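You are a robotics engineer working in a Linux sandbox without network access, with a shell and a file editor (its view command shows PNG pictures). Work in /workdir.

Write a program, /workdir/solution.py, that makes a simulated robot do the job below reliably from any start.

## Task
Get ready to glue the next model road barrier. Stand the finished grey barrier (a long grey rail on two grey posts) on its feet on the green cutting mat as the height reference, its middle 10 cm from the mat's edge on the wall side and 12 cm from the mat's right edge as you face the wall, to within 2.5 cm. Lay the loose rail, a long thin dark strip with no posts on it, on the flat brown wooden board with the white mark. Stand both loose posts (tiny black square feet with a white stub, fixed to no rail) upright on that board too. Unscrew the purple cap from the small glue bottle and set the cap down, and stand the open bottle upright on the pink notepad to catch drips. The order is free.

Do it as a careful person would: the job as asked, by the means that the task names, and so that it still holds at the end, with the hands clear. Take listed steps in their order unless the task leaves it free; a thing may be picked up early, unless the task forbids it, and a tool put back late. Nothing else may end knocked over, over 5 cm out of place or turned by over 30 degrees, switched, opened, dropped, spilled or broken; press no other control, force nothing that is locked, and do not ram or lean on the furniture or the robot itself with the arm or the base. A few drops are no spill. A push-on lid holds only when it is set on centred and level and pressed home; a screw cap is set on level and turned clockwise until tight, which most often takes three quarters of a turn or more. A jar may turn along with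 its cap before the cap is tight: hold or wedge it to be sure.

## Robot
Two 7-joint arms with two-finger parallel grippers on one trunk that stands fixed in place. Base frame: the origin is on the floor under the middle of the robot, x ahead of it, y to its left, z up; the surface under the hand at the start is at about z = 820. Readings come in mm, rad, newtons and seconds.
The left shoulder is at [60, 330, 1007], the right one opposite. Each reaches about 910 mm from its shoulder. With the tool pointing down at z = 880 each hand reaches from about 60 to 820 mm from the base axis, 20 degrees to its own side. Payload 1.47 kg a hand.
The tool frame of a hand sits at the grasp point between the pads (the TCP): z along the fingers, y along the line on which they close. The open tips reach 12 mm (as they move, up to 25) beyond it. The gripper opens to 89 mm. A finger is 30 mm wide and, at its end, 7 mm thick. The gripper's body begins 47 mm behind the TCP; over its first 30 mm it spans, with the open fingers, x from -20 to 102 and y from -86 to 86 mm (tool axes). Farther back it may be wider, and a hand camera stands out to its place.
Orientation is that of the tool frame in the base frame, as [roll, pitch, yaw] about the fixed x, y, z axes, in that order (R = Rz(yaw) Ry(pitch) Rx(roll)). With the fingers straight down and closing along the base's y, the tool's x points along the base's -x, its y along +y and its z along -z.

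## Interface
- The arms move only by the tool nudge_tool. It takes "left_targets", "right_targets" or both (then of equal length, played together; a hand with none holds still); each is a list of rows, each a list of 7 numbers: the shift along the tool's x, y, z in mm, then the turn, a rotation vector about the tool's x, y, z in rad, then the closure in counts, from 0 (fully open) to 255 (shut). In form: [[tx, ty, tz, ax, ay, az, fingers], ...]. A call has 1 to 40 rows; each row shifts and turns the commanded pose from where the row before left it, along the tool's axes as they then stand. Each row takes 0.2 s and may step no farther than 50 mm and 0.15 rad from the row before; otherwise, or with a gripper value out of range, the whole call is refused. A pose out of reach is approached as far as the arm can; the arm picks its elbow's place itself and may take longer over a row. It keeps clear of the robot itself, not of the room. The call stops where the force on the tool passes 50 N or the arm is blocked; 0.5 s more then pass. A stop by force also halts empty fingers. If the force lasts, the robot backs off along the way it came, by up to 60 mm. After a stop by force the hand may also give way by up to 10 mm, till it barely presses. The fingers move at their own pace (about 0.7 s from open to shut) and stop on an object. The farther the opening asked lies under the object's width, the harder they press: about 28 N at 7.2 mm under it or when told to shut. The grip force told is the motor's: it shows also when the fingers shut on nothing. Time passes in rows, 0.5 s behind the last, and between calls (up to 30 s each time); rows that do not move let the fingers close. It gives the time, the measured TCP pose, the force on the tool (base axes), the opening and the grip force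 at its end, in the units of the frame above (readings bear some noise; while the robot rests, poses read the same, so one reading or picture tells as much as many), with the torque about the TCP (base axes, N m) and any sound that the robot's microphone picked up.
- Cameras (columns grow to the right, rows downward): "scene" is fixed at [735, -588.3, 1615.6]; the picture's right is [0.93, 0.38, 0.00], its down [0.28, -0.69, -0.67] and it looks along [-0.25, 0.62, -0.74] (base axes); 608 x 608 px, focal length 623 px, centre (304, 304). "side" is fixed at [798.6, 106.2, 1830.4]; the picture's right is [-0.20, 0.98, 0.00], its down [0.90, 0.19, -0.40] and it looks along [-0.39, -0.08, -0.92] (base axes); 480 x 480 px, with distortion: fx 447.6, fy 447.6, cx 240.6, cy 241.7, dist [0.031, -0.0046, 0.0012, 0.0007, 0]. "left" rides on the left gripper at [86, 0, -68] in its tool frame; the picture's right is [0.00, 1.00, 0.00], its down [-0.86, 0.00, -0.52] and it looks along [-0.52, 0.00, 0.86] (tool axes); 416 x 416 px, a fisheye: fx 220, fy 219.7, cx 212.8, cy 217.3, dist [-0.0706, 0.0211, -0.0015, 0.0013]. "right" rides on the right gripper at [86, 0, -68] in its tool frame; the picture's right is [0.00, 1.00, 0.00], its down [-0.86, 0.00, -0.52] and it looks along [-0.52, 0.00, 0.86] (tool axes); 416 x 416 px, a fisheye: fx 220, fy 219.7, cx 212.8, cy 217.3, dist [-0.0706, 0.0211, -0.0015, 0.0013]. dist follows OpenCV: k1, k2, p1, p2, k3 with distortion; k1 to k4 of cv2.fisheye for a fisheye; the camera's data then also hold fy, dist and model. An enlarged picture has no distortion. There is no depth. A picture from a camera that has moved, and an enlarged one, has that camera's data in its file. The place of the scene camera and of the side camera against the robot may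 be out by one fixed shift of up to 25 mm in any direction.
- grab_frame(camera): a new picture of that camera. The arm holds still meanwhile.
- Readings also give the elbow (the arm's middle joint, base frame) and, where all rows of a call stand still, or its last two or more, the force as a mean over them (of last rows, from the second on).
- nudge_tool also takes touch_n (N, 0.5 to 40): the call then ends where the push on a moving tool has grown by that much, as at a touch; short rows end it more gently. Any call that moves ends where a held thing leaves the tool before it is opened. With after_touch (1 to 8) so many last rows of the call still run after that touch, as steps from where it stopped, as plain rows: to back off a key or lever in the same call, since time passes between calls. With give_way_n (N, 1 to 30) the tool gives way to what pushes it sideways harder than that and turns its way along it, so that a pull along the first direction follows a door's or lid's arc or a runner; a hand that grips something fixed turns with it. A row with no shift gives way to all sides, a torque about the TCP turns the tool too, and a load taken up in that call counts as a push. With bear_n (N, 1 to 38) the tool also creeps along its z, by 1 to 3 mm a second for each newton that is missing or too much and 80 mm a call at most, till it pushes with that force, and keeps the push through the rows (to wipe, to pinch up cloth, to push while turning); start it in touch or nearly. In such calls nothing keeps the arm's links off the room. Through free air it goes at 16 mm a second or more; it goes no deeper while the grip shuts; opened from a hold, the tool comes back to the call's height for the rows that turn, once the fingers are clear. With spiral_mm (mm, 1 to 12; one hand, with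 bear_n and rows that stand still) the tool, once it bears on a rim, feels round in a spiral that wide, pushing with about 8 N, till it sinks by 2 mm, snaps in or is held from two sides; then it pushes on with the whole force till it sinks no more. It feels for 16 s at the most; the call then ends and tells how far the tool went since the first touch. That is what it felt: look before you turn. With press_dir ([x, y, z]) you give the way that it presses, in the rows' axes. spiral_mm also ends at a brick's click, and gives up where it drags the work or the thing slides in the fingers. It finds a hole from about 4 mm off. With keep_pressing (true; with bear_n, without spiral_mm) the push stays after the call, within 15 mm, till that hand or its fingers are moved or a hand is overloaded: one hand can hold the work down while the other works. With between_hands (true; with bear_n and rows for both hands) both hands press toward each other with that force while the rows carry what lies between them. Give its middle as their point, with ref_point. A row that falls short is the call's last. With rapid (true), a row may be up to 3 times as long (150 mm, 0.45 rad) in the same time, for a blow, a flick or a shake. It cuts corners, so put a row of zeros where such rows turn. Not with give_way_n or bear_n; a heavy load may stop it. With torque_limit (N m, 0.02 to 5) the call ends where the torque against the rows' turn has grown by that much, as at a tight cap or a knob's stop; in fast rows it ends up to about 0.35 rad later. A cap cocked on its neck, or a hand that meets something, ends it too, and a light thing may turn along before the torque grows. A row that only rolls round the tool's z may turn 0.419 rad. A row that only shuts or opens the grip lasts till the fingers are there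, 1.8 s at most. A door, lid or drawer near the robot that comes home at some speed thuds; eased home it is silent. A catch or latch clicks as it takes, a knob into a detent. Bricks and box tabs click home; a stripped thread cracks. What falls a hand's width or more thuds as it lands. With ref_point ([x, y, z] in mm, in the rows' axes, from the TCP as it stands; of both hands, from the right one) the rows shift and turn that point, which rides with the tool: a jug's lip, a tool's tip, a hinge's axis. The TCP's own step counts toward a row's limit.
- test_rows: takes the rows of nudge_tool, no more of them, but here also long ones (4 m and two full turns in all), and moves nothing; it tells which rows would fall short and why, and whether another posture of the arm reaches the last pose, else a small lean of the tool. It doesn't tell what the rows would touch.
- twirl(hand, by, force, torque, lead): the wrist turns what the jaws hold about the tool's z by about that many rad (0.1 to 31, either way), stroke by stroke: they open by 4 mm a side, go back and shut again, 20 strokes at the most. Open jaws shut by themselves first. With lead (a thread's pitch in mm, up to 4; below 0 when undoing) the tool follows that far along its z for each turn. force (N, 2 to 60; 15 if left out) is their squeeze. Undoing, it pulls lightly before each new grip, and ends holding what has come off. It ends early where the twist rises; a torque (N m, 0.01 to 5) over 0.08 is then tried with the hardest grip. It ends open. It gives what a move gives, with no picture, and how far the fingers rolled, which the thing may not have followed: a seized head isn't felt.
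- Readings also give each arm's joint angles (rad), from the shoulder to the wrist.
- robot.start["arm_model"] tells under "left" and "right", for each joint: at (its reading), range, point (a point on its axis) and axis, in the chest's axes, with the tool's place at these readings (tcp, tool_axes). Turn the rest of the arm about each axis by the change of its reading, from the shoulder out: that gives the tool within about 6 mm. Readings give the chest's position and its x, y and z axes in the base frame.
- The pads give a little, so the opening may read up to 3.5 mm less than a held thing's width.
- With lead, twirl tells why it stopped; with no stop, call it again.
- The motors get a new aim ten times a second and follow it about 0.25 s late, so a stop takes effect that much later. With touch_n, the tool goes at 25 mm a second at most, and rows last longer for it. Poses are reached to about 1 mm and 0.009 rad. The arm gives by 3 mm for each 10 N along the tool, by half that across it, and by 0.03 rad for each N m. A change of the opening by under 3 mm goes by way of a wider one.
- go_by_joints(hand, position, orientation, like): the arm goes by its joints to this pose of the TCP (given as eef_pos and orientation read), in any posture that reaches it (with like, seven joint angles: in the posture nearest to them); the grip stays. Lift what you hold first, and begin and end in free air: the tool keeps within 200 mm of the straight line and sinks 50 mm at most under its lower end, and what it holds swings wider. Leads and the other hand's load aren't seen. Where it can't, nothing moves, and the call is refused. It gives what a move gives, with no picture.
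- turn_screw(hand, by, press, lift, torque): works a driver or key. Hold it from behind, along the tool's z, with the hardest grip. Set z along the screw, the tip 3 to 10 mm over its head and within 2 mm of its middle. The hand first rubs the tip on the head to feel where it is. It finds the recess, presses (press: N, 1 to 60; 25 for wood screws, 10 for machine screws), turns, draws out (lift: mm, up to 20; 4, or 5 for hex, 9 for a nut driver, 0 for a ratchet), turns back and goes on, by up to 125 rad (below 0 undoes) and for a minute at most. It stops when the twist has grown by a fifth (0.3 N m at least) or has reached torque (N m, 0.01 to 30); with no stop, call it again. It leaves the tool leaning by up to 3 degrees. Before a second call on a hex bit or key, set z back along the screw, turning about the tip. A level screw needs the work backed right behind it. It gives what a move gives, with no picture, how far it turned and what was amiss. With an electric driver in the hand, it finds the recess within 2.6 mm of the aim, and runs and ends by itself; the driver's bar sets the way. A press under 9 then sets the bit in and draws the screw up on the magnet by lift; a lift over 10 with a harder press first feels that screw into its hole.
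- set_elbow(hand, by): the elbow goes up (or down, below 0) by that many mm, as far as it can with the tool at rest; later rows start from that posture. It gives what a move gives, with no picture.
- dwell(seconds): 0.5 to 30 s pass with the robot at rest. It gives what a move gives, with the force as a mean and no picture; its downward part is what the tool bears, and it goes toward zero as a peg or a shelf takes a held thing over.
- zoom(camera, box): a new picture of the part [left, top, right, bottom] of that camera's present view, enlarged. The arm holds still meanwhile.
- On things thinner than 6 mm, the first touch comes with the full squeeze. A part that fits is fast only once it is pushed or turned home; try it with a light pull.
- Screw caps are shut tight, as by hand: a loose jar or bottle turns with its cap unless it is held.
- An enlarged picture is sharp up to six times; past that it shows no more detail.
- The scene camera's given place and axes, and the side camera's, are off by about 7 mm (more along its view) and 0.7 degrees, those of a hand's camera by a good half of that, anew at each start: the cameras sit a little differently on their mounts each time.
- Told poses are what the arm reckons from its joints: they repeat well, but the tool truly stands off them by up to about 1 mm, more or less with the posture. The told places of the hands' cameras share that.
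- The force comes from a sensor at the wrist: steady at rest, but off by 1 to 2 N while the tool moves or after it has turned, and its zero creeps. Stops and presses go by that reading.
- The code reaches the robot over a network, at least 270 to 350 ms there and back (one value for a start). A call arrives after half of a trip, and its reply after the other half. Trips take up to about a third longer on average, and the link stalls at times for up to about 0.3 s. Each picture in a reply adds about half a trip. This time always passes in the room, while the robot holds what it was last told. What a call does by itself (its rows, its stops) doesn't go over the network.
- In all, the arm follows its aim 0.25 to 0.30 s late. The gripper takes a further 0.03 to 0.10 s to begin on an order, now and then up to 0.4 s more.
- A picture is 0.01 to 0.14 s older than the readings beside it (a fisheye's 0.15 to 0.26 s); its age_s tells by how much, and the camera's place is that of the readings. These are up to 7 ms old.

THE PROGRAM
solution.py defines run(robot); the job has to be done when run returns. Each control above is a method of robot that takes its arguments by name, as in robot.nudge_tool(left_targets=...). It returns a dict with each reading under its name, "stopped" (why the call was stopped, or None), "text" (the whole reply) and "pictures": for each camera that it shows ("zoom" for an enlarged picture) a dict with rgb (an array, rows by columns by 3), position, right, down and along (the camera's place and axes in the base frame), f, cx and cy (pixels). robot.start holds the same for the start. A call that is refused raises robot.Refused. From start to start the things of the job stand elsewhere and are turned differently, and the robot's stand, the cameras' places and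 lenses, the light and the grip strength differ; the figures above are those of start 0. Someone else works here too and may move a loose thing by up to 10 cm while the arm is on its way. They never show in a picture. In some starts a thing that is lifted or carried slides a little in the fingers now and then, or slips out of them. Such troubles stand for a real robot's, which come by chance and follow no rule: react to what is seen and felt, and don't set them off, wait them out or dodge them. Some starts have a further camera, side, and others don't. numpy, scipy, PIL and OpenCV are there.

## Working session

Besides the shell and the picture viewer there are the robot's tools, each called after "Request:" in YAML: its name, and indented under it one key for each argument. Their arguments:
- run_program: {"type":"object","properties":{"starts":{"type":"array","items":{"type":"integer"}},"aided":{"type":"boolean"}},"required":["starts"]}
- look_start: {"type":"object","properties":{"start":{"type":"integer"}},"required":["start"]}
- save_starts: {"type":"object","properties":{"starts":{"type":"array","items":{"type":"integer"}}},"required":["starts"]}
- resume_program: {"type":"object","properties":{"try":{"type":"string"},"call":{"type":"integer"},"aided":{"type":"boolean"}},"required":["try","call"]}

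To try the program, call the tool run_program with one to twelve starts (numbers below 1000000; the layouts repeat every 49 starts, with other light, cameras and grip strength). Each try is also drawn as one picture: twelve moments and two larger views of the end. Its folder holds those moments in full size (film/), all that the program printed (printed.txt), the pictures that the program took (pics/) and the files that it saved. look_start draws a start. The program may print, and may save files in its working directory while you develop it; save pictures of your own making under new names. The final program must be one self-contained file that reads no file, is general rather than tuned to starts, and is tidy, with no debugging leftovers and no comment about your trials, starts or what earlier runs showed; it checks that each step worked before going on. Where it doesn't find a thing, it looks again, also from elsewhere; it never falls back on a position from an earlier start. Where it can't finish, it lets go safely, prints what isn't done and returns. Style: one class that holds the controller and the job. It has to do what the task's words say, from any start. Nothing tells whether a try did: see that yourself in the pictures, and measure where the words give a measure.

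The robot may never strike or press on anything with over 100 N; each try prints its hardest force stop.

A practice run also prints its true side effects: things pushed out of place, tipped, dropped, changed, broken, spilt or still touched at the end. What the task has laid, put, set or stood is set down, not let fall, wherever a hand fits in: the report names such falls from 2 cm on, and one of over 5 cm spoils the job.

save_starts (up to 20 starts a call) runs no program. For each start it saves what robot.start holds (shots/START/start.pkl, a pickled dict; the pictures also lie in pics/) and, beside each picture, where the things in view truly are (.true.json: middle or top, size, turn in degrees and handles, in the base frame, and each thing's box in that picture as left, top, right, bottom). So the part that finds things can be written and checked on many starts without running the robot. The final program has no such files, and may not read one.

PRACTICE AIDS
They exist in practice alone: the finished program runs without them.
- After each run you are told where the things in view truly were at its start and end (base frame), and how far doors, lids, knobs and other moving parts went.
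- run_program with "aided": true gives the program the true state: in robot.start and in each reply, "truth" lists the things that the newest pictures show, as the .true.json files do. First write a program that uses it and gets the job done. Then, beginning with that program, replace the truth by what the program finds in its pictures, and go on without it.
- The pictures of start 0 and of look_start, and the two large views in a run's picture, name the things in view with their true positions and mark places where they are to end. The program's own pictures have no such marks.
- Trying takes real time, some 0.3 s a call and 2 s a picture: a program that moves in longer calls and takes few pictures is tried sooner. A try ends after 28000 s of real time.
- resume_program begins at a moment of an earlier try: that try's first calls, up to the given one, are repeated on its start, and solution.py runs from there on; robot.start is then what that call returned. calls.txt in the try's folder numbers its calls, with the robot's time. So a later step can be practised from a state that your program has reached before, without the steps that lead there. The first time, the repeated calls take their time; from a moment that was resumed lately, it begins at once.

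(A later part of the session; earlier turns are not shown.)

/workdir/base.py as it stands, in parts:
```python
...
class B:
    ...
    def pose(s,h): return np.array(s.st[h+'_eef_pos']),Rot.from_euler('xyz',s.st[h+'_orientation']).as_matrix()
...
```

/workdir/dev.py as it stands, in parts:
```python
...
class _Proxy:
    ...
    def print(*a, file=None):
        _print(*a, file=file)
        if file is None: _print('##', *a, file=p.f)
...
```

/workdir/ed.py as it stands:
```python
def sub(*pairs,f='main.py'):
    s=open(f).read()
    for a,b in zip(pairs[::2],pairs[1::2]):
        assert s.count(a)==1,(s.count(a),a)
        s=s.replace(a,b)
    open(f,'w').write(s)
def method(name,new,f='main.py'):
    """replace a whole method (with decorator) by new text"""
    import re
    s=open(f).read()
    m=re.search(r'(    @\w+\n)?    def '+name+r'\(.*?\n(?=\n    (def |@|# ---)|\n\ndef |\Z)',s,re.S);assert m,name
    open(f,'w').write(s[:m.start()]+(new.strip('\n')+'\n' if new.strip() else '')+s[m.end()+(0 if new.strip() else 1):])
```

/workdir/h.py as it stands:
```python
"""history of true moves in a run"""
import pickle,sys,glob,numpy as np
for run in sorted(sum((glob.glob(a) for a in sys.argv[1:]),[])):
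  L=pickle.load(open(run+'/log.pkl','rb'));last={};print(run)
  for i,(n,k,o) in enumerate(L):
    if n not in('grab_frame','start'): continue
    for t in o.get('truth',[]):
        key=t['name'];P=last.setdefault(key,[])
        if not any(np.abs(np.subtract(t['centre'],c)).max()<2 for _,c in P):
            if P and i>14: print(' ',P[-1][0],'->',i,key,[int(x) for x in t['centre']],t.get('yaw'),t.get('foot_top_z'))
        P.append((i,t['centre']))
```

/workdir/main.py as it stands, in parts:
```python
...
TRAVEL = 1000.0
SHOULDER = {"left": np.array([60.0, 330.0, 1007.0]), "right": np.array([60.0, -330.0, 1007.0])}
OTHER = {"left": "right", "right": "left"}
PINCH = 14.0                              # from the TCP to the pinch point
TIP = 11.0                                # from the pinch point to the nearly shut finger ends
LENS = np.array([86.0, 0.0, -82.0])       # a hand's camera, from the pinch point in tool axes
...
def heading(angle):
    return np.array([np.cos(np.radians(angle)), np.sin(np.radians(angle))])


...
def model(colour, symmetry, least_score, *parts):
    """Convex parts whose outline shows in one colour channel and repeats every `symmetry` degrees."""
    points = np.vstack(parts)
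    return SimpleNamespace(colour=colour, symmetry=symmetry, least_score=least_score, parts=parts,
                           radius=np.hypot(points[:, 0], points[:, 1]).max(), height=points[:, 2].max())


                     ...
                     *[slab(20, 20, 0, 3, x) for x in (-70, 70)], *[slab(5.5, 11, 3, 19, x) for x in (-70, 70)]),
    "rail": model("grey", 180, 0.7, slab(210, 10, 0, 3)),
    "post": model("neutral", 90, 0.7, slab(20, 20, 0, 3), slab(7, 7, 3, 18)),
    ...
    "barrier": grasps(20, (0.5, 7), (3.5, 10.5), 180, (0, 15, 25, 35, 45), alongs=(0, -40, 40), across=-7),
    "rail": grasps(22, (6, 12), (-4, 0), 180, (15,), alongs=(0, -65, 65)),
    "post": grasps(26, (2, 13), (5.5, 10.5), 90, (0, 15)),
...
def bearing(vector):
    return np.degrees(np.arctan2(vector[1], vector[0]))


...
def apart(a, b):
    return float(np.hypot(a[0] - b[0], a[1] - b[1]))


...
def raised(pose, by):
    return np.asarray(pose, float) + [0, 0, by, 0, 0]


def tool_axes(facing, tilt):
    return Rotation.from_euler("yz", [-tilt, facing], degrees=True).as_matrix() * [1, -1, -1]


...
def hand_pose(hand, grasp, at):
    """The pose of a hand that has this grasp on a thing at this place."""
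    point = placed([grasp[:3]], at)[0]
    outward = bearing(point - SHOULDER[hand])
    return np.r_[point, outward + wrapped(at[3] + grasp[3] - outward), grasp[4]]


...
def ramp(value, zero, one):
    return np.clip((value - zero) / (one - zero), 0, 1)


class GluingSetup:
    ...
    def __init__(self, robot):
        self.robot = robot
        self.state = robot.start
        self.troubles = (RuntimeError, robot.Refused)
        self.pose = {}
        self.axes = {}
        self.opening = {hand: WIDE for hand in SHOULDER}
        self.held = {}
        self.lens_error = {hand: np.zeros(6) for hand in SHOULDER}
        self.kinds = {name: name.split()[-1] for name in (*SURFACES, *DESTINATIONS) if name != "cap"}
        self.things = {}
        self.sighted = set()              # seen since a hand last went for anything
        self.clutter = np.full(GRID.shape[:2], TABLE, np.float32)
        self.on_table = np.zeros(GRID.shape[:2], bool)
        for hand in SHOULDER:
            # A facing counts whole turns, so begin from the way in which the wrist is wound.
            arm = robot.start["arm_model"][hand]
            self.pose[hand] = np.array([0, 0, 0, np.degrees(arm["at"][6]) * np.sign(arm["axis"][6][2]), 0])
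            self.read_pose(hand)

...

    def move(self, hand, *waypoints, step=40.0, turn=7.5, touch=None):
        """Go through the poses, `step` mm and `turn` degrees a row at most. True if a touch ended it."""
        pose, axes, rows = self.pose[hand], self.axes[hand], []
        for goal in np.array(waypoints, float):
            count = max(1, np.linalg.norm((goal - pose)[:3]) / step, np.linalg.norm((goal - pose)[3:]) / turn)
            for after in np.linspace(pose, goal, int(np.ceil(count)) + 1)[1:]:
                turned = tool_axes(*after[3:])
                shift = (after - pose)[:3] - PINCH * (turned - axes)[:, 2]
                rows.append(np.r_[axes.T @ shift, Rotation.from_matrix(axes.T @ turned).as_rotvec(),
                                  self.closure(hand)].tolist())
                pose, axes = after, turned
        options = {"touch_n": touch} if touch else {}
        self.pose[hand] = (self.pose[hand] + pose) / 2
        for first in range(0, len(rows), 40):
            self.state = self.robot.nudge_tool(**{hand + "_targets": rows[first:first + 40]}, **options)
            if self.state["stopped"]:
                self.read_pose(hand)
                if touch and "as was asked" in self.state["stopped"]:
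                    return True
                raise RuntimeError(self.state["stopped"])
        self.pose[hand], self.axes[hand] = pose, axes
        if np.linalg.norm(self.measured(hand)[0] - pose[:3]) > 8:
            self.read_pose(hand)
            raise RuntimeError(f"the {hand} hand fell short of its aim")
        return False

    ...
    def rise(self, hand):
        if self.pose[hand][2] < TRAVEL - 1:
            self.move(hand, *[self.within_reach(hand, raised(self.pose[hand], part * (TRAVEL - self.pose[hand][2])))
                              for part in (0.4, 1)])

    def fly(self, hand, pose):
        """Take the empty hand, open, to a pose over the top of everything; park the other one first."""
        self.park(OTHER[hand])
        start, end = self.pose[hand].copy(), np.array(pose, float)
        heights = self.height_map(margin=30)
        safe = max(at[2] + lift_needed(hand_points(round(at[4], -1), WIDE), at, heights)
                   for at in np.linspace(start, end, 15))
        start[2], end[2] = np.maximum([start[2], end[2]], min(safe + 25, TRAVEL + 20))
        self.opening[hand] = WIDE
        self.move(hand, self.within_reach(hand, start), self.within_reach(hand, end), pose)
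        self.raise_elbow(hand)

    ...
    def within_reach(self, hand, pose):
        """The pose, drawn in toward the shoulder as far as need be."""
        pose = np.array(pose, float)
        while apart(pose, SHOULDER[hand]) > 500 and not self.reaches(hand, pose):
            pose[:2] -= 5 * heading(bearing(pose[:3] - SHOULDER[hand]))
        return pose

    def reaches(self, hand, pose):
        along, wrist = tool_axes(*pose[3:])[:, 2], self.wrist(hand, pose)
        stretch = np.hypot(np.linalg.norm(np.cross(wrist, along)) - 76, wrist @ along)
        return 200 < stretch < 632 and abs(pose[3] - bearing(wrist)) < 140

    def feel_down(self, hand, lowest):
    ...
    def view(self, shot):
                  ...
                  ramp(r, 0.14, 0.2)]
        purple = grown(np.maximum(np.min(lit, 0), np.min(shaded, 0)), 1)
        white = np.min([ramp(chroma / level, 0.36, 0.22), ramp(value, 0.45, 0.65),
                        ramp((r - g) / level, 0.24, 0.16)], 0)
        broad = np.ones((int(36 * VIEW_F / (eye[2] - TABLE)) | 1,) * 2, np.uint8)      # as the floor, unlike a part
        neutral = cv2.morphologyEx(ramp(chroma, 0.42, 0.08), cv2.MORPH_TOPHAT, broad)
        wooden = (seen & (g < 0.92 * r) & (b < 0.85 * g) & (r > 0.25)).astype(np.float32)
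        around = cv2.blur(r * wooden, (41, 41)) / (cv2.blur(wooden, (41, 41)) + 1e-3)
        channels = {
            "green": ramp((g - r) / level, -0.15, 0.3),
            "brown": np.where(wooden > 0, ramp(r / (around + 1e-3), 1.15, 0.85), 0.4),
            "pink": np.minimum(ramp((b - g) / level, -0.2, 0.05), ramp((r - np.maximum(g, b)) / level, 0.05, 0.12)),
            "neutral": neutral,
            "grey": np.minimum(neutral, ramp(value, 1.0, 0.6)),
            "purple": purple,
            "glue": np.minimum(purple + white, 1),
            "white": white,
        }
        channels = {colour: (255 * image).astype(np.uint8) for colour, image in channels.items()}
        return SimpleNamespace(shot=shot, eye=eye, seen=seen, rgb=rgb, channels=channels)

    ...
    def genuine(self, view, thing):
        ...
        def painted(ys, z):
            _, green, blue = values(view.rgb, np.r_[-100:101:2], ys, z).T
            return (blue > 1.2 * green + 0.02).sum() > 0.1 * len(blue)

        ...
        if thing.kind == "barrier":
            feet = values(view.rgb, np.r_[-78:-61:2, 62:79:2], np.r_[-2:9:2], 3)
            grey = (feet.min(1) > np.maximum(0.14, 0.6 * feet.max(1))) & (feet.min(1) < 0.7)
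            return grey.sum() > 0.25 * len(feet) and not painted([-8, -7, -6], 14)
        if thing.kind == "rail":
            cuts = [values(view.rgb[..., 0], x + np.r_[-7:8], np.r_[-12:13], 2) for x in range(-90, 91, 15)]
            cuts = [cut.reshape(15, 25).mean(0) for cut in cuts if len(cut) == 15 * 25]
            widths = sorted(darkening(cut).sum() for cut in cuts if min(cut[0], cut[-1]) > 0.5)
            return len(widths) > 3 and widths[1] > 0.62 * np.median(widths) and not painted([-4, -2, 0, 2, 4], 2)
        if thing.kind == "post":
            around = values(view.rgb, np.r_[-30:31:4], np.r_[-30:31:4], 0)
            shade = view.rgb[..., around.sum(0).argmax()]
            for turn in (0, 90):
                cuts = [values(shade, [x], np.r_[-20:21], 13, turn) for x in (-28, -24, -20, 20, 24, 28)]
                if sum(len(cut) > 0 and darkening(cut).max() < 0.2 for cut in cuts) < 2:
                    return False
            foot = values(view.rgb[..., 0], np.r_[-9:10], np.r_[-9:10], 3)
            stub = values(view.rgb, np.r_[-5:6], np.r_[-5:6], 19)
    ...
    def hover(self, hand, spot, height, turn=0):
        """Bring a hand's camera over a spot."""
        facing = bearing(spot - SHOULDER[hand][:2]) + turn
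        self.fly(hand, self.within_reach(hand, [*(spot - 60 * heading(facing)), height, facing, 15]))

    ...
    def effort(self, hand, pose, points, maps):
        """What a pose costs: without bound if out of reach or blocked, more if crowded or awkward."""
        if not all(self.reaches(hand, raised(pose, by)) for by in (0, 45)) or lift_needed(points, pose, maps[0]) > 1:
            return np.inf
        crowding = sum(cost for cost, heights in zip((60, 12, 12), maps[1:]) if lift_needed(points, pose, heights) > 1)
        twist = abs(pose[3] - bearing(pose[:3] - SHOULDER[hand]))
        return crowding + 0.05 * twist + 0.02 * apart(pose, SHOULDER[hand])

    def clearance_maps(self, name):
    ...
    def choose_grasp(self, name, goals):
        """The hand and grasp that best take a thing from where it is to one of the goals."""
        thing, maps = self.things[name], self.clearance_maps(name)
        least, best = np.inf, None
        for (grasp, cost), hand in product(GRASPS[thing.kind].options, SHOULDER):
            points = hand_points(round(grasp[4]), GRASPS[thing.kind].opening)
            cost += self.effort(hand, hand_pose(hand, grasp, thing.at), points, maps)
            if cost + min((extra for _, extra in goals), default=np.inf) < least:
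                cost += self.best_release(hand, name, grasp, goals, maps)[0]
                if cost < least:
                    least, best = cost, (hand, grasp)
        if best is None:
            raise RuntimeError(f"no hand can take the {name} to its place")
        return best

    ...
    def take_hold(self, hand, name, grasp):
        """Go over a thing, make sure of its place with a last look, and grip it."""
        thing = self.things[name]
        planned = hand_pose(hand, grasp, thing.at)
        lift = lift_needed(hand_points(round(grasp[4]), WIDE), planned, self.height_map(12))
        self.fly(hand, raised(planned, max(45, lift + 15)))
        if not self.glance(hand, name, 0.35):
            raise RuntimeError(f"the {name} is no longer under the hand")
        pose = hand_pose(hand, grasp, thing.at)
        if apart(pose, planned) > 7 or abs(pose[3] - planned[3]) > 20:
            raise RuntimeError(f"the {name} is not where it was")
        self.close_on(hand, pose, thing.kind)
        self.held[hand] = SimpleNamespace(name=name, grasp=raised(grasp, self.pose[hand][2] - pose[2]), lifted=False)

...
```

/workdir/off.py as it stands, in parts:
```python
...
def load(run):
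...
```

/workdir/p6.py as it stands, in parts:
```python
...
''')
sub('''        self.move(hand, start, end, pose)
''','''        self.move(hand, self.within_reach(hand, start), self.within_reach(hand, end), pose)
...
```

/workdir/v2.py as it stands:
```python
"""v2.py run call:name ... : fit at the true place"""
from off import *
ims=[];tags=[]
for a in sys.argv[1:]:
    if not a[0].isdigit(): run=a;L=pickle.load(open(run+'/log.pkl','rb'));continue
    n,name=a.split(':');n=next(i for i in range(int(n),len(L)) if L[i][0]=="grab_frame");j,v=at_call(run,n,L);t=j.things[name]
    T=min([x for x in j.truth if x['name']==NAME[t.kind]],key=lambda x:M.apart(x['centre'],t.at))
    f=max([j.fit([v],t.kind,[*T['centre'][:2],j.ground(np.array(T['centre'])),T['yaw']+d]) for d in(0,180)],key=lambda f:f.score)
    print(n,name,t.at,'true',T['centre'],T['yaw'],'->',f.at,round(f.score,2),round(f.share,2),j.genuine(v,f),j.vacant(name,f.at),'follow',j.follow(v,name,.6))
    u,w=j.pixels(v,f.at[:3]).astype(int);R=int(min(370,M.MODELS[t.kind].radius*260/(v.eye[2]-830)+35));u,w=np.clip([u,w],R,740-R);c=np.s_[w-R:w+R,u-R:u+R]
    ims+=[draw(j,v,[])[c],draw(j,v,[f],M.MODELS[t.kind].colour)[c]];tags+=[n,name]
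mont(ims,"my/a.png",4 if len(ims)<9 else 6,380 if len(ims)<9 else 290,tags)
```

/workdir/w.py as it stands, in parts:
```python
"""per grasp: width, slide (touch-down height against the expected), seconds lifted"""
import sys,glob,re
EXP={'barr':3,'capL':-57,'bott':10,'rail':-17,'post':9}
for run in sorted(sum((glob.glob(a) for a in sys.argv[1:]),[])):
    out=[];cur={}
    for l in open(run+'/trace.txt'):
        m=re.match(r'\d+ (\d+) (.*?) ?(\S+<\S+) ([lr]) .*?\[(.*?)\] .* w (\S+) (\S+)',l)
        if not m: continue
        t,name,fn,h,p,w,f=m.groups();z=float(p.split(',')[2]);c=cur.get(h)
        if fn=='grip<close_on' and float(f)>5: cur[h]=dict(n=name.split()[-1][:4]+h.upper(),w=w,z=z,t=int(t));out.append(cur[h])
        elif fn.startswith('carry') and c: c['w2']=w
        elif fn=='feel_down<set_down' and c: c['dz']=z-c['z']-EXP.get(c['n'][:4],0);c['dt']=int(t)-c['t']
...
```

```bash
cd /workdir && cp main.py my/main_v4.py && cat > e6.py <<'EOF'
from ed import *
sub('''        for goal in np.array(waypoints, float):
            count = max(1, np.linalg.norm((goal - pose)[:3]) / step, np.linalg.norm((goal - pose)[3:]) / turn)
            for after in np.linspace(pose, goal, int(np.ceil(count)) + 1)[1:]:
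                turned = tool_axes(*after[3:])
''','''        for goal in np.array(waypoints, float):
            count = max(1, np.linalg.norm((goal - pose)[:3]) / step, np.linalg.norm((goal - pose)[3:]) / turn)
            for on_line in np.linspace(pose, goal, int(np.ceil(count)) + 1)[1:]:
                after = self.within_reach(hand, on_line)
                turned = tool_axes(*after[3:])
''',
'''            self.move(hand, *[self.within_reach(hand, raised(self.pose[hand], part * (TRAVEL - self.pose[hand][2])))
                              for part in (0.4, 1)])
''','''            self.move(hand, raised(self.pose[hand], TRAVEL - self.pose[hand][2]))
''',
'''self.move(hand, self.within_reach(hand, start), self.within_reach(hand, end), pose)''','''self.move(hand, start, end, pose)''',
'''        self.fly(hand, self.within_reach(hand, [*(spot - 60 * heading(facing)), height, facing, 15]))''',
'''        self.fly(hand, [*(spot - 60 * heading(facing)), height, facing, 15])''',
'''start, end = self.pose[hand].copy(), np.array(pose, float)''','''start, end = self.pose[hand].copy(), self.within_reach(hand, pose)''',
'''        while apart(pose, SHOULDER[hand]) > 500 and not self.reaches(hand, pose):
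''','''        while self.stretch(hand, pose) > REACH:
''',
'''    def reaches(self, hand, pose):
        along, wrist = tool_axes(*pose[3:])[:, 2], self.wrist(hand, pose)
        stretch = np.hypot(np.linalg.norm(np.cross(wrist, along)) - 76, wrist @ along)
        return 200 < stretch < 632 and abs(pose[3] - bearing(wrist)) < 140
''','''    def stretch(self, hand, pose):
        along, wrist = tool_axes(*pose[3:])[:, 2], self.wrist(hand, pose)
        return np.hypot(np.linalg.norm(np.cross(wrist, along)) - 76, wrist @ along)

    def reaches(self, hand, pose):
        return 200 < self.stretch(hand, pose) < REACH and abs(pose[3] - bearing(self.wrist(hand, pose))) < 140
''',
'''OTHER = {"left": "right", "right": "left"}
''','''OTHER = {"left": "right", "right": "left"}
REACH = 632.0                             # from the shoulder to where the wrist bends
''',
'alongs=(0, -65, 65))','alongs=(0, -65, 65, -90, 90))',
'''        self.sighted = set()              # seen since a hand last went for anything
''','''        self.sighted = set()              # seen since a hand last went for anything
        self.tried = []                   # the poses in which a hand has gone for anything
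''',
'''            cost += self.effort(hand, hand_pose(hand, grasp, thing.at), points, maps)
''','''            cost += self.effort(hand, hand_pose(hand, grasp, thing.at), points, maps)
''',
'''        """What a pose costs: without bound if out of reach or blocked, more if crowded or awkward."""
''','''        """What a pose costs: without bound if out of reach or blocked, more if crowded, awkward or tried before."""
''',
'''        return crowding + 0.05 * twist + 0.02 * apart(pose, SHOULDER[hand])
''','''        repeats = sum(np.abs(pose - earlier).max() < 5 for earlier in self.tried)
        return crowding + 20 * repeats + 0.05 * twist + 0.02 * apart(pose, SHOULDER[hand])
''',
'''        planned = hand_pose(hand, grasp, thing.at)
        lift =''','''        planned = hand_pose(hand, grasp, thing.at)
        self.tried.append(planned)
        lift =''',
'''    "rail": model("grey", 180''','''    "rail": model("grey or blue", 180''',
'''        channels = {
            "green"''','''        grey = np.minimum(neutral, ramp(value, 1.0, 0.6))
        channels = {
            "green"''',
'''            "grey": np.minimum(neutral, ramp(value, 1.0, 0.6)),
''','''            "grey": grey,
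            "grey or blue": np.maximum(grey, ramp((b - np.maximum(r, g)) / level, 0.05, 0.25)),
''',
'''            return len(widths) > 3 and widths[1] > 0.62 * np.median(widths) and not painted([-4, -2, 0, 2, 4], 2)
''','''            even = len(widths) > 3 and widths[1] > 0.62 * np.median(widths)
            # Its blue side can only show once it has been handled.
            return even and ("rail" in self.things or not painted([-4, -2, 0, 2, 4], 2))
''')
EOF
python e6.py && python v2.py runs/016_start62 125:rail 127:rail && cat main.py dev.py > solution.py
```

```text
125 rail [ 507.8   64.7  829.  -269.7] true [471.0, 125.0, 822.0] -86.0 -> [470.5 125.2 820.  -85.4] 0.95 0.83 True True follow namespace(kind='rail', at=array([474.5, 126.9, 835. ,  94.6]), score=np.float64(0.9540816076498845), share=np.float64(0.7820208023774146))
127 rail [ 507.8   64.7  829.  -269.7] true [471.0, 125.0, 822.0] -86.0 -> [470.5 125.8 820.  -85.6] 0.94 0.86 True True follow namespace(kind='rail', at=array([472.4, 128.5, 835. ,  94.5]), score=np.float64(0.9570038125610489), share=np.float64(0.8125093297507091))
```

```bash
cd /workdir && sed -i 's/step=40.0, turn=7.5/step=36.0, turn=7.5/' main.py && cat main.py dev.py > solution.py && du -sh runs && df -h /workdir | tail -1
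```

```text
2.0G	runs
/dev/vda        252G  3.5G   78G   5% /
```

Request:
run_program:
  starts: [55,63,64,65,66,67,68,98]
  aided: true

```text
start 55: the program ran to its end; ended at 397 s after 171 calls; force stops 0; side effects: none; picture: runs/017_start55/film.png
truly, at the start (base frame, mm): grey model barrier middle [471.0, -257.0, 829.0], turned -90.0 degrees; cutting mat middle [765.0, 50.0, 821.0], turned -90.0 degrees; barrier rail middle [430.0, 330.0, 852.0], turned -90.0 degrees; diorama base board middle [540.0, 100.0, 824.0], turned -90.0 degrees; super glue bottle middle [530.0, -110.0, 862.0], turned -90.0 degrees; sticky notes middle [546.0, -330.0, 825.0], turned -122.0 degrees; barrier post middle [458.0, 132.0, 829.0], turned 35.0 degrees; barrier post middle [381.0, 48.0, 829.0], turned -124.0 degrees; super glue cap middle [530.0, -110.0, 892.0], turned -90.0 degrees; sanding block middle [430.0, 330.0, 835.0], turned 0.0 degrees; glued barrier rail middle [740.0, 109.0, 836.0], turned -106.0 degrees; glued barrier post middle [730.0, 41.0, 832.0], turned -100.0 degrees; pigment dish middle [650.0, -240.0, 826.0], turned -90.0 degrees
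truly, at the end (base frame, mm): grey model barrier middle [813.0, -56.0, 832.0], turned -150.0 degrees; cutting mat middle [765.0, 50.0, 821.0], turned -90.0 degrees; barrier rail middle [514.0, 100.0, 831.0], turned -90.0 degrees; diorama base board middle [540.0, 100.0, 824.0], turned -90.0 degrees; super glue bottle middle [546.0, -330.0, 872.0], turned -92.0 degrees; sticky notes middle [546.0, -330.0, 825.0], turned -122.0 degrees; barrier post middle [561.0, 19.0, 838.0], turned 60.0 degrees; barrier post middle [561.0, 179.0, 838.0], turned -120.0 degrees; sanding block middle [430.0, 330.0, 835.0], turned 0.0 degrees; primer spray button middle [680.0, -535.0, 972.0], slid to -0.0 (shut 0.0, open 3.0); rusty model barrier middle [650.0, 510.0, 829.0], turned -90.0 degrees; primer can middle [680.0, -535.0, 891.0], turned -90.0 degrees; scouring sponge middle [680.0, -430.0, 836.0]; pigment dish middle [650.0, -240.0, 826.0], turned -90.0 degrees; super glue cap middle [450.0, -78.0, 836.0], turned -174.0 degrees; pencil middle [740.0, 315.0, 824.0], turned 2.0 degrees
truly, parts that move: primer spray button slides from 0 (shut) to 3 (open) mm: -0 at the start, -0 to -0 on the way, -0 at the end
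Everything is in its place.

start 63: the program ran to its end; ended at 383 s after 171 calls; force stops 0; side effects: none; picture: runs/017_start63/film.png
truly, at the start (base frame, mm): grey model barrier middle [469.0, -167.0, 829.0], turned -90.0 degrees; cutting mat middle [815.0, 0.0, 821.0], turned -90.0 degrees; barrier rail middle [480.0, 280.0, 852.0], turned -90.0 degrees; diorama base board middle [553.0, 10.0, 824.0], turned -89.0 degrees; super glue bottle middle [580.0, -160.0, 862.0], turned -90.0 degrees; sticky notes middle [488.0, -397.0, 825.0], turned -78.0 degrees; barrier post middle [411.0, 95.0, 829.0], turned 58.0 degrees; barrier post middle [411.0, -77.0, 829.0], turned 55.0 degrees; sanding block middle [480.0, 280.0, 835.0], turned 0.0 degrees; super glue cap middle [580.0, -160.0, 892.0], turned -90.0 degrees
truly, at the end (base frame, mm): grey model barrier middle [865.0, -108.0, 832.0], turned -150.0 degrees; cutting mat middle [815.0, 0.0, 821.0], turned -90.0 degrees; barrier rail middle [525.0, 10.0, 831.0], turned -89.0 degrees; diorama base board middle [553.0, 10.0, 824.0], turned -89.0 degrees; super glue bottle middle [490.0, -397.0, 872.0], turned -99.0 degrees; sticky notes middle [488.0, -397.0, 825.0], turned -78.0 degrees; barrier post middle [572.0, 89.0, 838.0], turned 61.0 degrees; barrier post middle [576.0, -70.0, 838.0], turned 31.0 degrees; sanding block middle [480.0, 280.0, 835.0], turned 0.0 degrees; super glue cap middle [448.0, -141.0, 836.0], turned -110.0 degrees; rusty model barrier middle [700.0, 460.0, 829.0], turned -90.0 degrees; primer spray button middle [730.0, -585.0, 972.0], slid to -0.0 (shut 0.0, open 3.0); pigment dish middle [700.0, -290.0, 826.0], turned -90.0 degrees; scouring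 sponge middle [730.0, -480.0, 836.0]; primer can middle [730.0, -585.0, 891.0], turned -90.0 degrees
truly, parts that move: primer spray button slides from 0 (shut) to 3 (open) mm: -0 at the start, -0 to -0 on the way, -0 at the end; height gauge head slides from 0 (shut) to 95 (open) mm: 60 at the start, 60 to 60 on the way, 60 at the end
Everything is in its place.

start 64: the program ran to its end; ended at 416 s after 179 calls; force stops 0; side effects: none; picture: runs/017_start64/film.png
truly, at the start (base frame, mm): grey model barrier middle [517.0, -75.0, 829.0], turned -90.0 degrees; cutting mat middle [815.0, 50.0, 821.0], turned -90.0 degrees; barrier rail middle [480.0, 330.0, 852.0], turned -90.0 degrees; diorama base board middle [590.0, 100.0, 824.0], turned -90.0 degrees; super glue bottle middle [580.0, -110.0, 862.0], turned -90.0 degrees; sticky notes middle [545.0, -250.0, 825.0], turned -110.0 degrees; barrier post middle [461.0, 111.0, 829.0], turned 114.0 degrees; barrier post middle [432.0, -39.0, 829.0], turned 159.0 degrees; super glue cap middle [580.0, -110.0, 892.0], turned -90.0 degrees; sanding block middle [480.0, 330.0, 835.0], turned 0.0 degrees; pigment dish middle [700.0, -240.0, 826.0], turned -90.0 degrees
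truly, at the end (base frame, mm): grey model barrier middle [865.0, -55.0, 832.0], turned -140.0 degrees; cutting mat middle [815.0, 50.0, 821.0], turned -90.0 degrees; barrier rail middle [564.0, 101.0, 831.0], turned -90.0 degrees; diorama base board middle [590.0, 100.0, 824.0], turned -90.0 degrees; super glue bottle middle [547.0, -250.0, 872.0], turned -100.0 degrees; sticky notes middle [545.0, -250.0, 825.0], turned -110.0 degrees; barrier post middle [613.0, 179.0, 838.0], turned 117.0 degrees; barrier post middle [611.0, 21.0, 838.0], turned 150.0 degrees; sanding block middle [480.0, 330.0, 835.0], turned 0.0 degrees; rusty model barrier middle [700.0, 510.0, 829.0], turned -90.0 degrees; primer can middle [730.0, -535.0, 891.0], turned -90.0 degrees; scouring sponge middle [730.0, -430.0, 836.0]; pigment dish middle [700.0, -240.0, 826.0], turned -90.0 degrees; super glue cap middle [497.0, -63.0, 836.0], turned -164.0 degrees
truly, parts that move: primer spray button slides from 0 (shut) to 3 (open) mm: -0 at the start, -0 to -0 on the way, -0 at the end
Trouble: the barrier is not where it was
Everything is in its place.

start 65: the program ran to its end; ended at 394 s after 178 calls; force stops 0; side effects: none; picture: runs/017_start65/film.png
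truly, at the start (base frame, mm): grey model barrier middle [410.0, -130.0, 829.0], turned -90.0 degrees; cutting mat middle [715.0, 50.0, 821.0], turned -90.0 degrees; barrier rail middle [380.0, 330.0, 852.0], turned -90.0 degrees; diorama base board middle [490.0, 100.0, 824.0], turned -90.0 degrees; super glue bottle middle [480.0, -110.0, 862.0], turned -90.0 degrees; sticky notes middle [435.0, -429.0, 825.0], turned 64.0 degrees; barrier post middle [324.0, 146.0, 829.0], turned -42.0 degrees; barrier post middle [321.0, 24.0, 829.0], turned -146.0 degrees; super glue cap middle [480.0, -110.0, 892.0], turned -90.0 degrees; sanding block middle [380.0, 330.0, 835.0], turned 0.0 degrees; pigment dish middle [600.0, -240.0, 826.0], turned -90.0 degrees; primer spray button middle [630.0, -535.0, 972.0], slid to -0.0 (shut 0.0, open 3.0); glued barrier rail middle [690.0, 109.0, 836.0], turned -106.0 degrees; glued barrier post middle [680.0, 41.0, 832.0], turned -100.0 degrees; scouring sponge middle [630.0, -430.0, 836.0]; brown paint dish middle [690.0, -240.0, 826.0], turned -90.0 degrees
truly, at the end (base frame, mm): grey model barrier middle [765.0, -54.0, 832.0], turned -130.0 degrees; cutting mat middle [715.0, 50.0, 821.0], turned -90.0 degrees; barrier rail middle [461.0, 98.0, 831.0], turned -90.0 degrees; diorama base board middle [490.0, 100.0, 824.0], turned -90.0 degrees; super glue bottle middle [437.0, -430.0, 872.0], turned -105.0 degrees; sticky notes middle [435.0, -429.0, 825.0], turned 64.0 degrees; barrier post middle [514.0, 19.0, 838.0], turned -31.0 degrees; barrier post middle [513.0, 179.0, 838.0], turned -120.0 degrees; sanding block middle [380.0, 330.0, 835.0], turned 0.0 degrees; primer spray button middle [630.0, -535.0, 972.0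], slid to -0.0 (shut 0.0, open 3.0); primer can middle [630.0, -535.0, 891.0], turned -90.0 degrees; rusty model barrier middle [600.0, 510.0, 829.0], turned -90.0 degrees; scouring sponge middle [630.0, -430.0, 836.0]; pigment dish middle [600.0, -240.0, 826.0], turned -90.0 degrees; black pigment brush middle [680.0, -345.0, 825.0], turned 0.0 degrees; pencil middle [690.0, 315.0, 824.0], turned 2.0 degrees
truly, parts that move: primer spray button slides from 0 (shut) to 3 (open) mm: -0 at the start, -0 to -0 on the way, -0 at the end; height gauge head slides from 0 (shut) to 95 (open) mm: 60 at the start, 60 to 60 on the way, 60 at the end
Everything is in its place.

start 66: the program ran to its end; ended at 387 s after 168 calls; force stops 0; side effects: none; picture: runs/017_start66/film.png
truly, at the start (base frame, mm): grey model barrier middle [371.0, -123.0, 829.0], turned -90.0 degrees; cutting mat middle [765.0, 50.0, 821.0], turned -90.0 degrees; barrier rail middle [430.0, 330.0, 852.0], turned -90.0 degrees; diorama base board middle [540.0, 100.0, 824.0], turned -90.0 degrees; super glue bottle middle [530.0, -110.0, 862.0], turned -90.0 degrees; sticky notes middle [552.0, -213.0, 825.0], turned 98.0 degrees; barrier post middle [385.0, 129.0, 829.0], turned -110.0 degrees; barrier post middle [462.0, 1.0, 829.0], turned -146.0 degrees; super glue cap middle [530.0, -110.0, 892.0], turned -90.0 degrees; sanding block middle [430.0, 330.0, 835.0], turned 0.0 degrees; pigment dish middle [650.0, -240.0, 826.0], turned -90.0 degrees
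truly, at the end (base frame, mm): grey model barrier middle [817.0, -57.0, 832.0], turned -150.0 degrees; cutting mat middle [765.0, 50.0, 821.0], turned -90.0 degrees; barrier rail middle [514.0, 100.0, 831.0], turned -90.0 degrees; diorama base board middle [540.0, 100.0, 824.0], turned -90.0 degrees; super glue bottle middle [552.0, -212.0, 872.0], turned -102.0 degrees; sticky notes middle [552.0, -213.0, 825.0], turned 98.0 degrees; barrier post middle [562.0, 180.0, 838.0], turned -120.0 degrees; barrier post middle [561.0, 18.0, 838.0], turned -149.0 degrees; sanding block middle [430.0, 330.0, 835.0], turned 0.0 degrees; primer spray button middle [680.0, -535.0, 972.0], slid to -0.0 (shut 0.0, open 3.0); rusty model barrier middle [650.0, 510.0, 829.0], turned -90.0 degrees; primer can middle [680.0, -535.0, 891.0], turned -90.0 degrees; scouring sponge middle [680.0, -430.0, 836.0]; pigment dish middle [650.0, -240.0, 826.0], turned -90.0 degrees; super glue cap middle [452.0, -79.0, 836.0], turned -164.0 degrees; pencil middle [740.0, 315.0, 824.0], turned 2.0 degrees
truly, parts that move: primer spray button slides from 0 (shut) to 3 (open) mm: -0 at the start, -0 to -0 on the way, -0 at the end; height gauge head slides from 0 (shut) to 95 (open) mm: 60 at the start, 60 to 60 on the way, 60 at the end
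Everything is in its place.

start 67: the program ran to its end; ended at 419 s after 187 calls; force stops 0; side effects: none; picture: runs/017_start67/film.png
truly, at the start (base frame, mm): grey model barrier middle [501.0, -140.0, 829.0], turned -90.0 degrees; cutting mat middle [815.0, 0.0, 821.0], turned -90.0 degrees; barrier rail middle [480.0, 280.0, 852.0], turned -90.0 degrees; diorama base board middle [588.0, 104.0, 824.0], turned 85.0 degrees; super glue bottle middle [580.0, -160.0, 862.0], turned -90.0 degrees; sticky notes middle [587.0, -329.0, 825.0], turned -132.0 degrees; barrier post middle [478.0, 97.0, 829.0], turned -2.0 degrees; barrier post middle [402.0, 15.0, 829.0], turned 164.0 degrees; sanding block middle [480.0, 280.0, 835.0], turned 0.0 degrees; super glue cap middle [580.0, -160.0, 892.0], turned -90.0 degrees
truly, at the end (base frame, mm): grey model barrier middle [862.0, -105.0, 832.0], turned -150.0 degrees; cutting mat middle [815.0, 0.0, 821.0], turned -90.0 degrees; barrier rail middle [561.0, 106.0, 831.0], turned -94.0 degrees; diorama base board middle [588.0, 104.0, 824.0], turned 85.0 degrees; super glue bottle middle [588.0, -330.0, 872.0], turned -82.0 degrees; sticky notes middle [587.0, -329.0, 825.0], turned -132.0 degrees; barrier post middle [603.0, 23.0, 838.0], turned -3.0 degrees; barrier post middle [615.0, 183.0, 838.0], turned 176.0 degrees; sanding block middle [480.0, 280.0, 835.0], turned 0.0 degrees; rusty model barrier middle [700.0, 460.0, 829.0], turned -90.0 degrees; primer spray button middle [730.0, -585.0, 972.0], slid to -0.0 (shut 0.0, open 3.0); pigment dish middle [700.0, -290.0, 826.0], turned -90.0 degrees; scouring sponge middle [730.0, -480.0, 836.0]; primer can middle [730.0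, -585.0, 891.0], turned -90.0 degrees; super glue cap middle [562.0, -79.0, 836.0], turned -129.0 degrees
truly, parts that move: primer spray button slides from 0 (shut) to 3 (open) mm: -0 at the start, -0 to -0 on the way, -0 at the end
Trouble: stopped in row 25 (right hand): the held thing left the tool; the commanded pose is now the measured one
Everything is in its place.

start 68: the program ran to its end; ended at 383 s after 164 calls; force stops 0; side effects: none; picture: runs/017_start68/film.png
truly, at the start (base frame, mm): grey model barrier middle [433.0, -300.0, 829.0], turned -90.0 degrees; cutting mat middle [815.0, -50.0, 821.0], turned -90.0 degrees; barrier rail middle [480.0, 230.0, 852.0], turned -90.0 degrees; diorama base board middle [596.0, 21.0, 824.0], turned 90.0 degrees; super glue bottle middle [580.0, -210.0, 862.0], turned -90.0 degrees; sticky notes middle [536.0, -469.0, 825.0], turned -2.0 degrees; barrier post middle [513.0, -16.0, 829.0], turned -41.0 degrees; barrier post middle [434.0, -58.0, 829.0], turned 65.0 degrees; sanding block middle [480.0, 230.0, 835.0], turned 0.0 degrees; super glue cap middle [580.0, -210.0, 892.0], turned -90.0 degrees
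truly, at the end (base frame, mm): grey model barrier middle [865.0, -157.0, 832.0], turned -150.0 degrees; cutting mat middle [815.0, -50.0, 821.0], turned -90.0 degrees; barrier rail middle [570.0, 23.0, 831.0], turned -90.0 degrees; diorama base board middle [596.0, 21.0, 824.0], turned 90.0 degrees; super glue bottle middle [538.0, -467.0, 872.0], turned -91.0 degrees; sticky notes middle [536.0, -469.0, 825.0], turned -2.0 degrees; barrier post middle [618.0, -59.0, 838.0], turned -60.0 degrees; barrier post middle [619.0, 102.0, 838.0], turned 59.0 degrees; sanding block middle [480.0, 230.0, 835.0], turned 0.0 degrees; super glue cap middle [516.0, -158.0, 836.0], turned -170.0 degrees; rusty model barrier middle [700.0, 410.0, 829.0], turned -90.0 degrees; pigment dish middle [700.0, -340.0, 826.0], turned -90.0 degrees; scouring sponge middle [730.0, -530.0, 836.0]; primer spray button middle [730.0, -635.0, 972.0], slid to -0.0 (shut 0.0, open 3.0); primer can middle [730.0, -635.0, 891.0], turned -90.0 degrees
truly, parts that move: primer spray button slides from 0 (shut) to 3 (open) mm: -0 at the start, -0 to -0 on the way, -0 at the end; height gauge head slides from 0 (shut) to 95 (open) mm: 60 at the start, 60 to 60 on the way, 60 at the end
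Everything is in its place.

start 98: the program ran to its end; ended at 386 s after 164 calls; force stops 0; side effects: none; picture: runs/017_start98/film.png
truly, at the start (base frame, mm): grey model barrier middle [323.0, -227.0, 829.0], turned -90.0 degrees; cutting mat middle [715.0, 0.0, 821.0], turned -90.0 degrees; barrier rail middle [380.0, 280.0, 852.0], turned -90.0 degrees; diorama base board middle [490.0, 50.0, 824.0], turned -90.0 degrees; super glue bottle middle [480.0, -160.0, 862.0], turned -90.0 degrees; sticky notes middle [460.0, -316.0, 825.0], turned -84.0 degrees; barrier post middle [386.0, 95.0, 829.0], turned 98.0 degrees; barrier post middle [391.0, -20.0, 829.0], turned 118.0 degrees; super glue cap middle [480.0, -160.0, 892.0], turned -90.0 degrees; sanding block middle [380.0, 280.0, 835.0], turned 0.0 degrees; pigment dish middle [600.0, -290.0, 826.0], turned -90.0 degrees
truly, at the end (base frame, mm): grey model barrier middle [765.0, -106.0, 832.0], turned -31.0 degrees; cutting mat middle [715.0, 0.0, 821.0], turned -90.0 degrees; barrier rail middle [463.0, 51.0, 831.0], turned -90.0 degrees; diorama base board middle [490.0, 50.0, 824.0], turned -90.0 degrees; super glue bottle middle [460.0, -316.0, 872.0], turned -84.0 degrees; sticky notes middle [460.0, -316.0, 825.0], turned -84.0 degrees; barrier post middle [512.0, 129.0, 838.0], turned 90.0 degrees; barrier post middle [513.0, -31.0, 838.0], turned 120.0 degrees; sanding block middle [380.0, 280.0, 835.0], turned 0.0 degrees; rusty model barrier middle [600.0, 460.0, 829.0], turned -90.0 degrees; primer spray button middle [630.0, -585.0, 972.0], slid to -0.0 (shut 0.0, open 3.0); pigment dish middle [600.0, -290.0, 826.0], turned -90.0 degrees; scouring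 sponge middle [630.0, -480.0, 836.0]; primer can middle [630.0, -585.0, 891.0], turned -90.0 degrees; super glue cap middle [388.0, -110.0, 836.0], turned -166.0 degrees; black pigment brush middle [680.0, -395.0, 825.0], turned 0.0 degrees
truly, parts that move: primer spray button slides from 0 (shut) to 3 (open) mm: -0 at the start, -0 to -0 on the way, -0 at the end; height gauge head slides from 0 (shut) to 95 (open) mm: 60 at the start, 60 to 60 on the way, 60 at the end
Everything is in its place.
```

```bash
cd /workdir; grep -B4 -A14 -E "^## .*(left the tool|slipped)" runs/017_start67/trace.txt | cut -c1-200; python h.py runs/017_start67 | head -4; python w.py 'runs/017*'; python - <<'EOF'
import pickle
L=pickle.load(open('runs/016_start57/log.pkl','rb'))
for t in L[34][2]['truth']: 
    if 'barrier' in t['name']: print(t)
EOF
```

```text
24 78 barrier close_on<take_hold r 12 T [493.0, -137.1, 841.0, 89.9, 35.0] F [0.0, -0.1, 0.1] w 19.6 0.1  
25 80 barrier grip<close_on r 2  [493.2, -137.1, 841.3, 90.0, 34.9] F [0.0, 0.3, 0.1] w 3.2 25.0  
26 82 barrier carry<deliver r 5  [492.9, -137.5, 879.2, 89.9, 34.9] F [-0.1, -0.2, 0.0] w 3.2 25.2  
27 88 barrier carry<deliver r 32  [724.4, -67.1, 889.8, 30.0, 34.7] F [1.1, -0.1, -1.3] w 0.0 22.9 stopped in row 25 (right hand): the held thing left the tool; the commanded pose is now the measured 
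## Trouble: stopped in row 25 (right hand): the held thing left the tool; the commanded pose is now the measured one
28 90  set_down<let_go r 3  [723.7, -67.7, 924.2, 30.0, 34.8] F [1.0, -0.6, 0.3] w 0.0 22.7  
29 91  rise<park r 3  [723.9, -66.8, 1000.0, 30.0, 34.8] F [0.7, 0.3, 0.3] w 0.0 22.6  
30 95  park<let_go r 13  [399.7, -400.4, 1028.5, -0.0, 10.2] F [1.5, -0.5, -0.5] w 0.0 22.1  
31 100 barrier fly<hover r 16  [738.7, -34.8, 959.6, 23.6, 15.2] F [1.0, -0.2, 0.0] w 88.8 0.0  
32 barrier grab_frame right glance<find
33 103 barrier fly<take_hold r 5  [662.4, -68.0, 886.3, 30.4, 35.2] F [0.7, 0.2, -0.1] w 88.8 0.0  
34 barrier set_elbow right fly<take_hold
35 barrier grab_frame right glance<take_hold
36 107 barrier close_on<take_hold r 1  [666.5, -69.0, 885.9, 29.9, 35.2] F [0.9, -0.1, 0.1] w 88.8 0.2  
37 109 barrier grip<close_on r 2  [666.4, -68.9, 885.8, 29.9, 35.2] F [0.9, 0.0, 0.2] w 19.6 0.0  
38 112 barrier close_on<take_hold r 9 T [666.3, -69.1, 842.3, 29.9, 35.2] F [-0.2, -0.3, -0.3] w 19.6 0.0  
39 113 barrier grip<close_on r 2  [666.1, -68.8, 842.0, 29.9, 35.2] F [-0.2, -0.3, 0.0] w 3.2 25.3  
40 116 barrier carry<deliver r 6  [666.4, -68.7, 883.3, 30.0, 34.9] F [0.1, 0.1, 0.3] w 3.2 25.3  
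41 119 barrier carry<deliver r 14  [862.1, -96.7, 866.3, 30.1, 35.1] F [-0.3, 0.3, 0.2] w 3.2 25.6  
runs/017_start67
  21 -> 32 grey model barrier [667, -77, 831] -150.0 [819.0, 843.0]
  35 -> 42 grey model barrier [863, -105, 855] -150.0 [844.0, 867.0]
  42 -> 48 grey model barrier [862, -105, 832] -150.0 [823.0, 842.0]
017_start55 barrR3.2 capL20.4 bottR26.8 railL10.4(+4) postL6.0 postL6.0 119 s
017_start63 barrR3.3 capL20.0 bottR26.8 railL10.3(+2) postR11.2 postL5.9 124 s
017_start64 barrR3.2 capL20.3(-2) bottR26.7 railL10.4(+3) postL11.6 postL11.3 116 s
017_start65 barrR3.2 capL20.4 bottR26.8 railL10.4(+2) postL5.6 postL11.2 118 s
017_start66 barrR3.2 capL20.4 bottR26.8 railL10.4(+2) postR11.2 postL6.0 115 s
017_start67 barrR3.2>0.0 barrR3.2 capL20.0(-2) bottR26.9 railL10.3 postL11.3 postL11.5 123 s
017_start68 barrR3.2 capL20.3(-2) bottR26.8 railL10.4 postL6.1 postR6.1 128 s
017_start98 barrR3.2 capL20.0 bottR26.8 railL10.4(+4) postR6.0 postL6.0 115 s
{'name': 'grey model barrier', 'centre': [620.0, -180.0, 832.0], 'size': [210.0, 20.0, 19.0], 'yaw': -148.0, 'tilt': 90, 'foot_top_z': [821.0, 843.0]}
{'name': 'barrier rail', 'centre': [430.0, 280.0, 852.0], 'size': [210.0, 10.0, 3.0], 'yaw': -90.0, 'tilt': 0, 'foot_top_z': [850.0, 853.0]}
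{'name': 'barrier post', 'centre': [354.0, 59.0, 829.0], 'size': [20.0, 20.0, 19.0], 'yaw': 94.0, 'tilt': 0, 'foot_top_z': [820.0, 839.0]}
{'name': 'barrier post', 'centre': [384.0, -11.0, 829.0], 'size': [20.0, 20.0, 19.0], 'yaw': 172.0, 'tilt': 0, 'foot_top_z': [820.0, 839.0]}
{'name': 'glued barrier post', 'centre': [730.0, -9.0, 832.0], 'size': [20.0, 20.0, 19.0], 'yaw': -100.0, 'tilt': 0, 'foot_top_z': [823.0, 842.0]}
{'name': 'glued barrier rail', 'centre': [740.0, 59.0, 836.0], 'size': [210.0, 10.0, 3.0], 'yaw': -106.0, 'tilt': 90, 'foot_top_z': [831.0, 842.0]}
```

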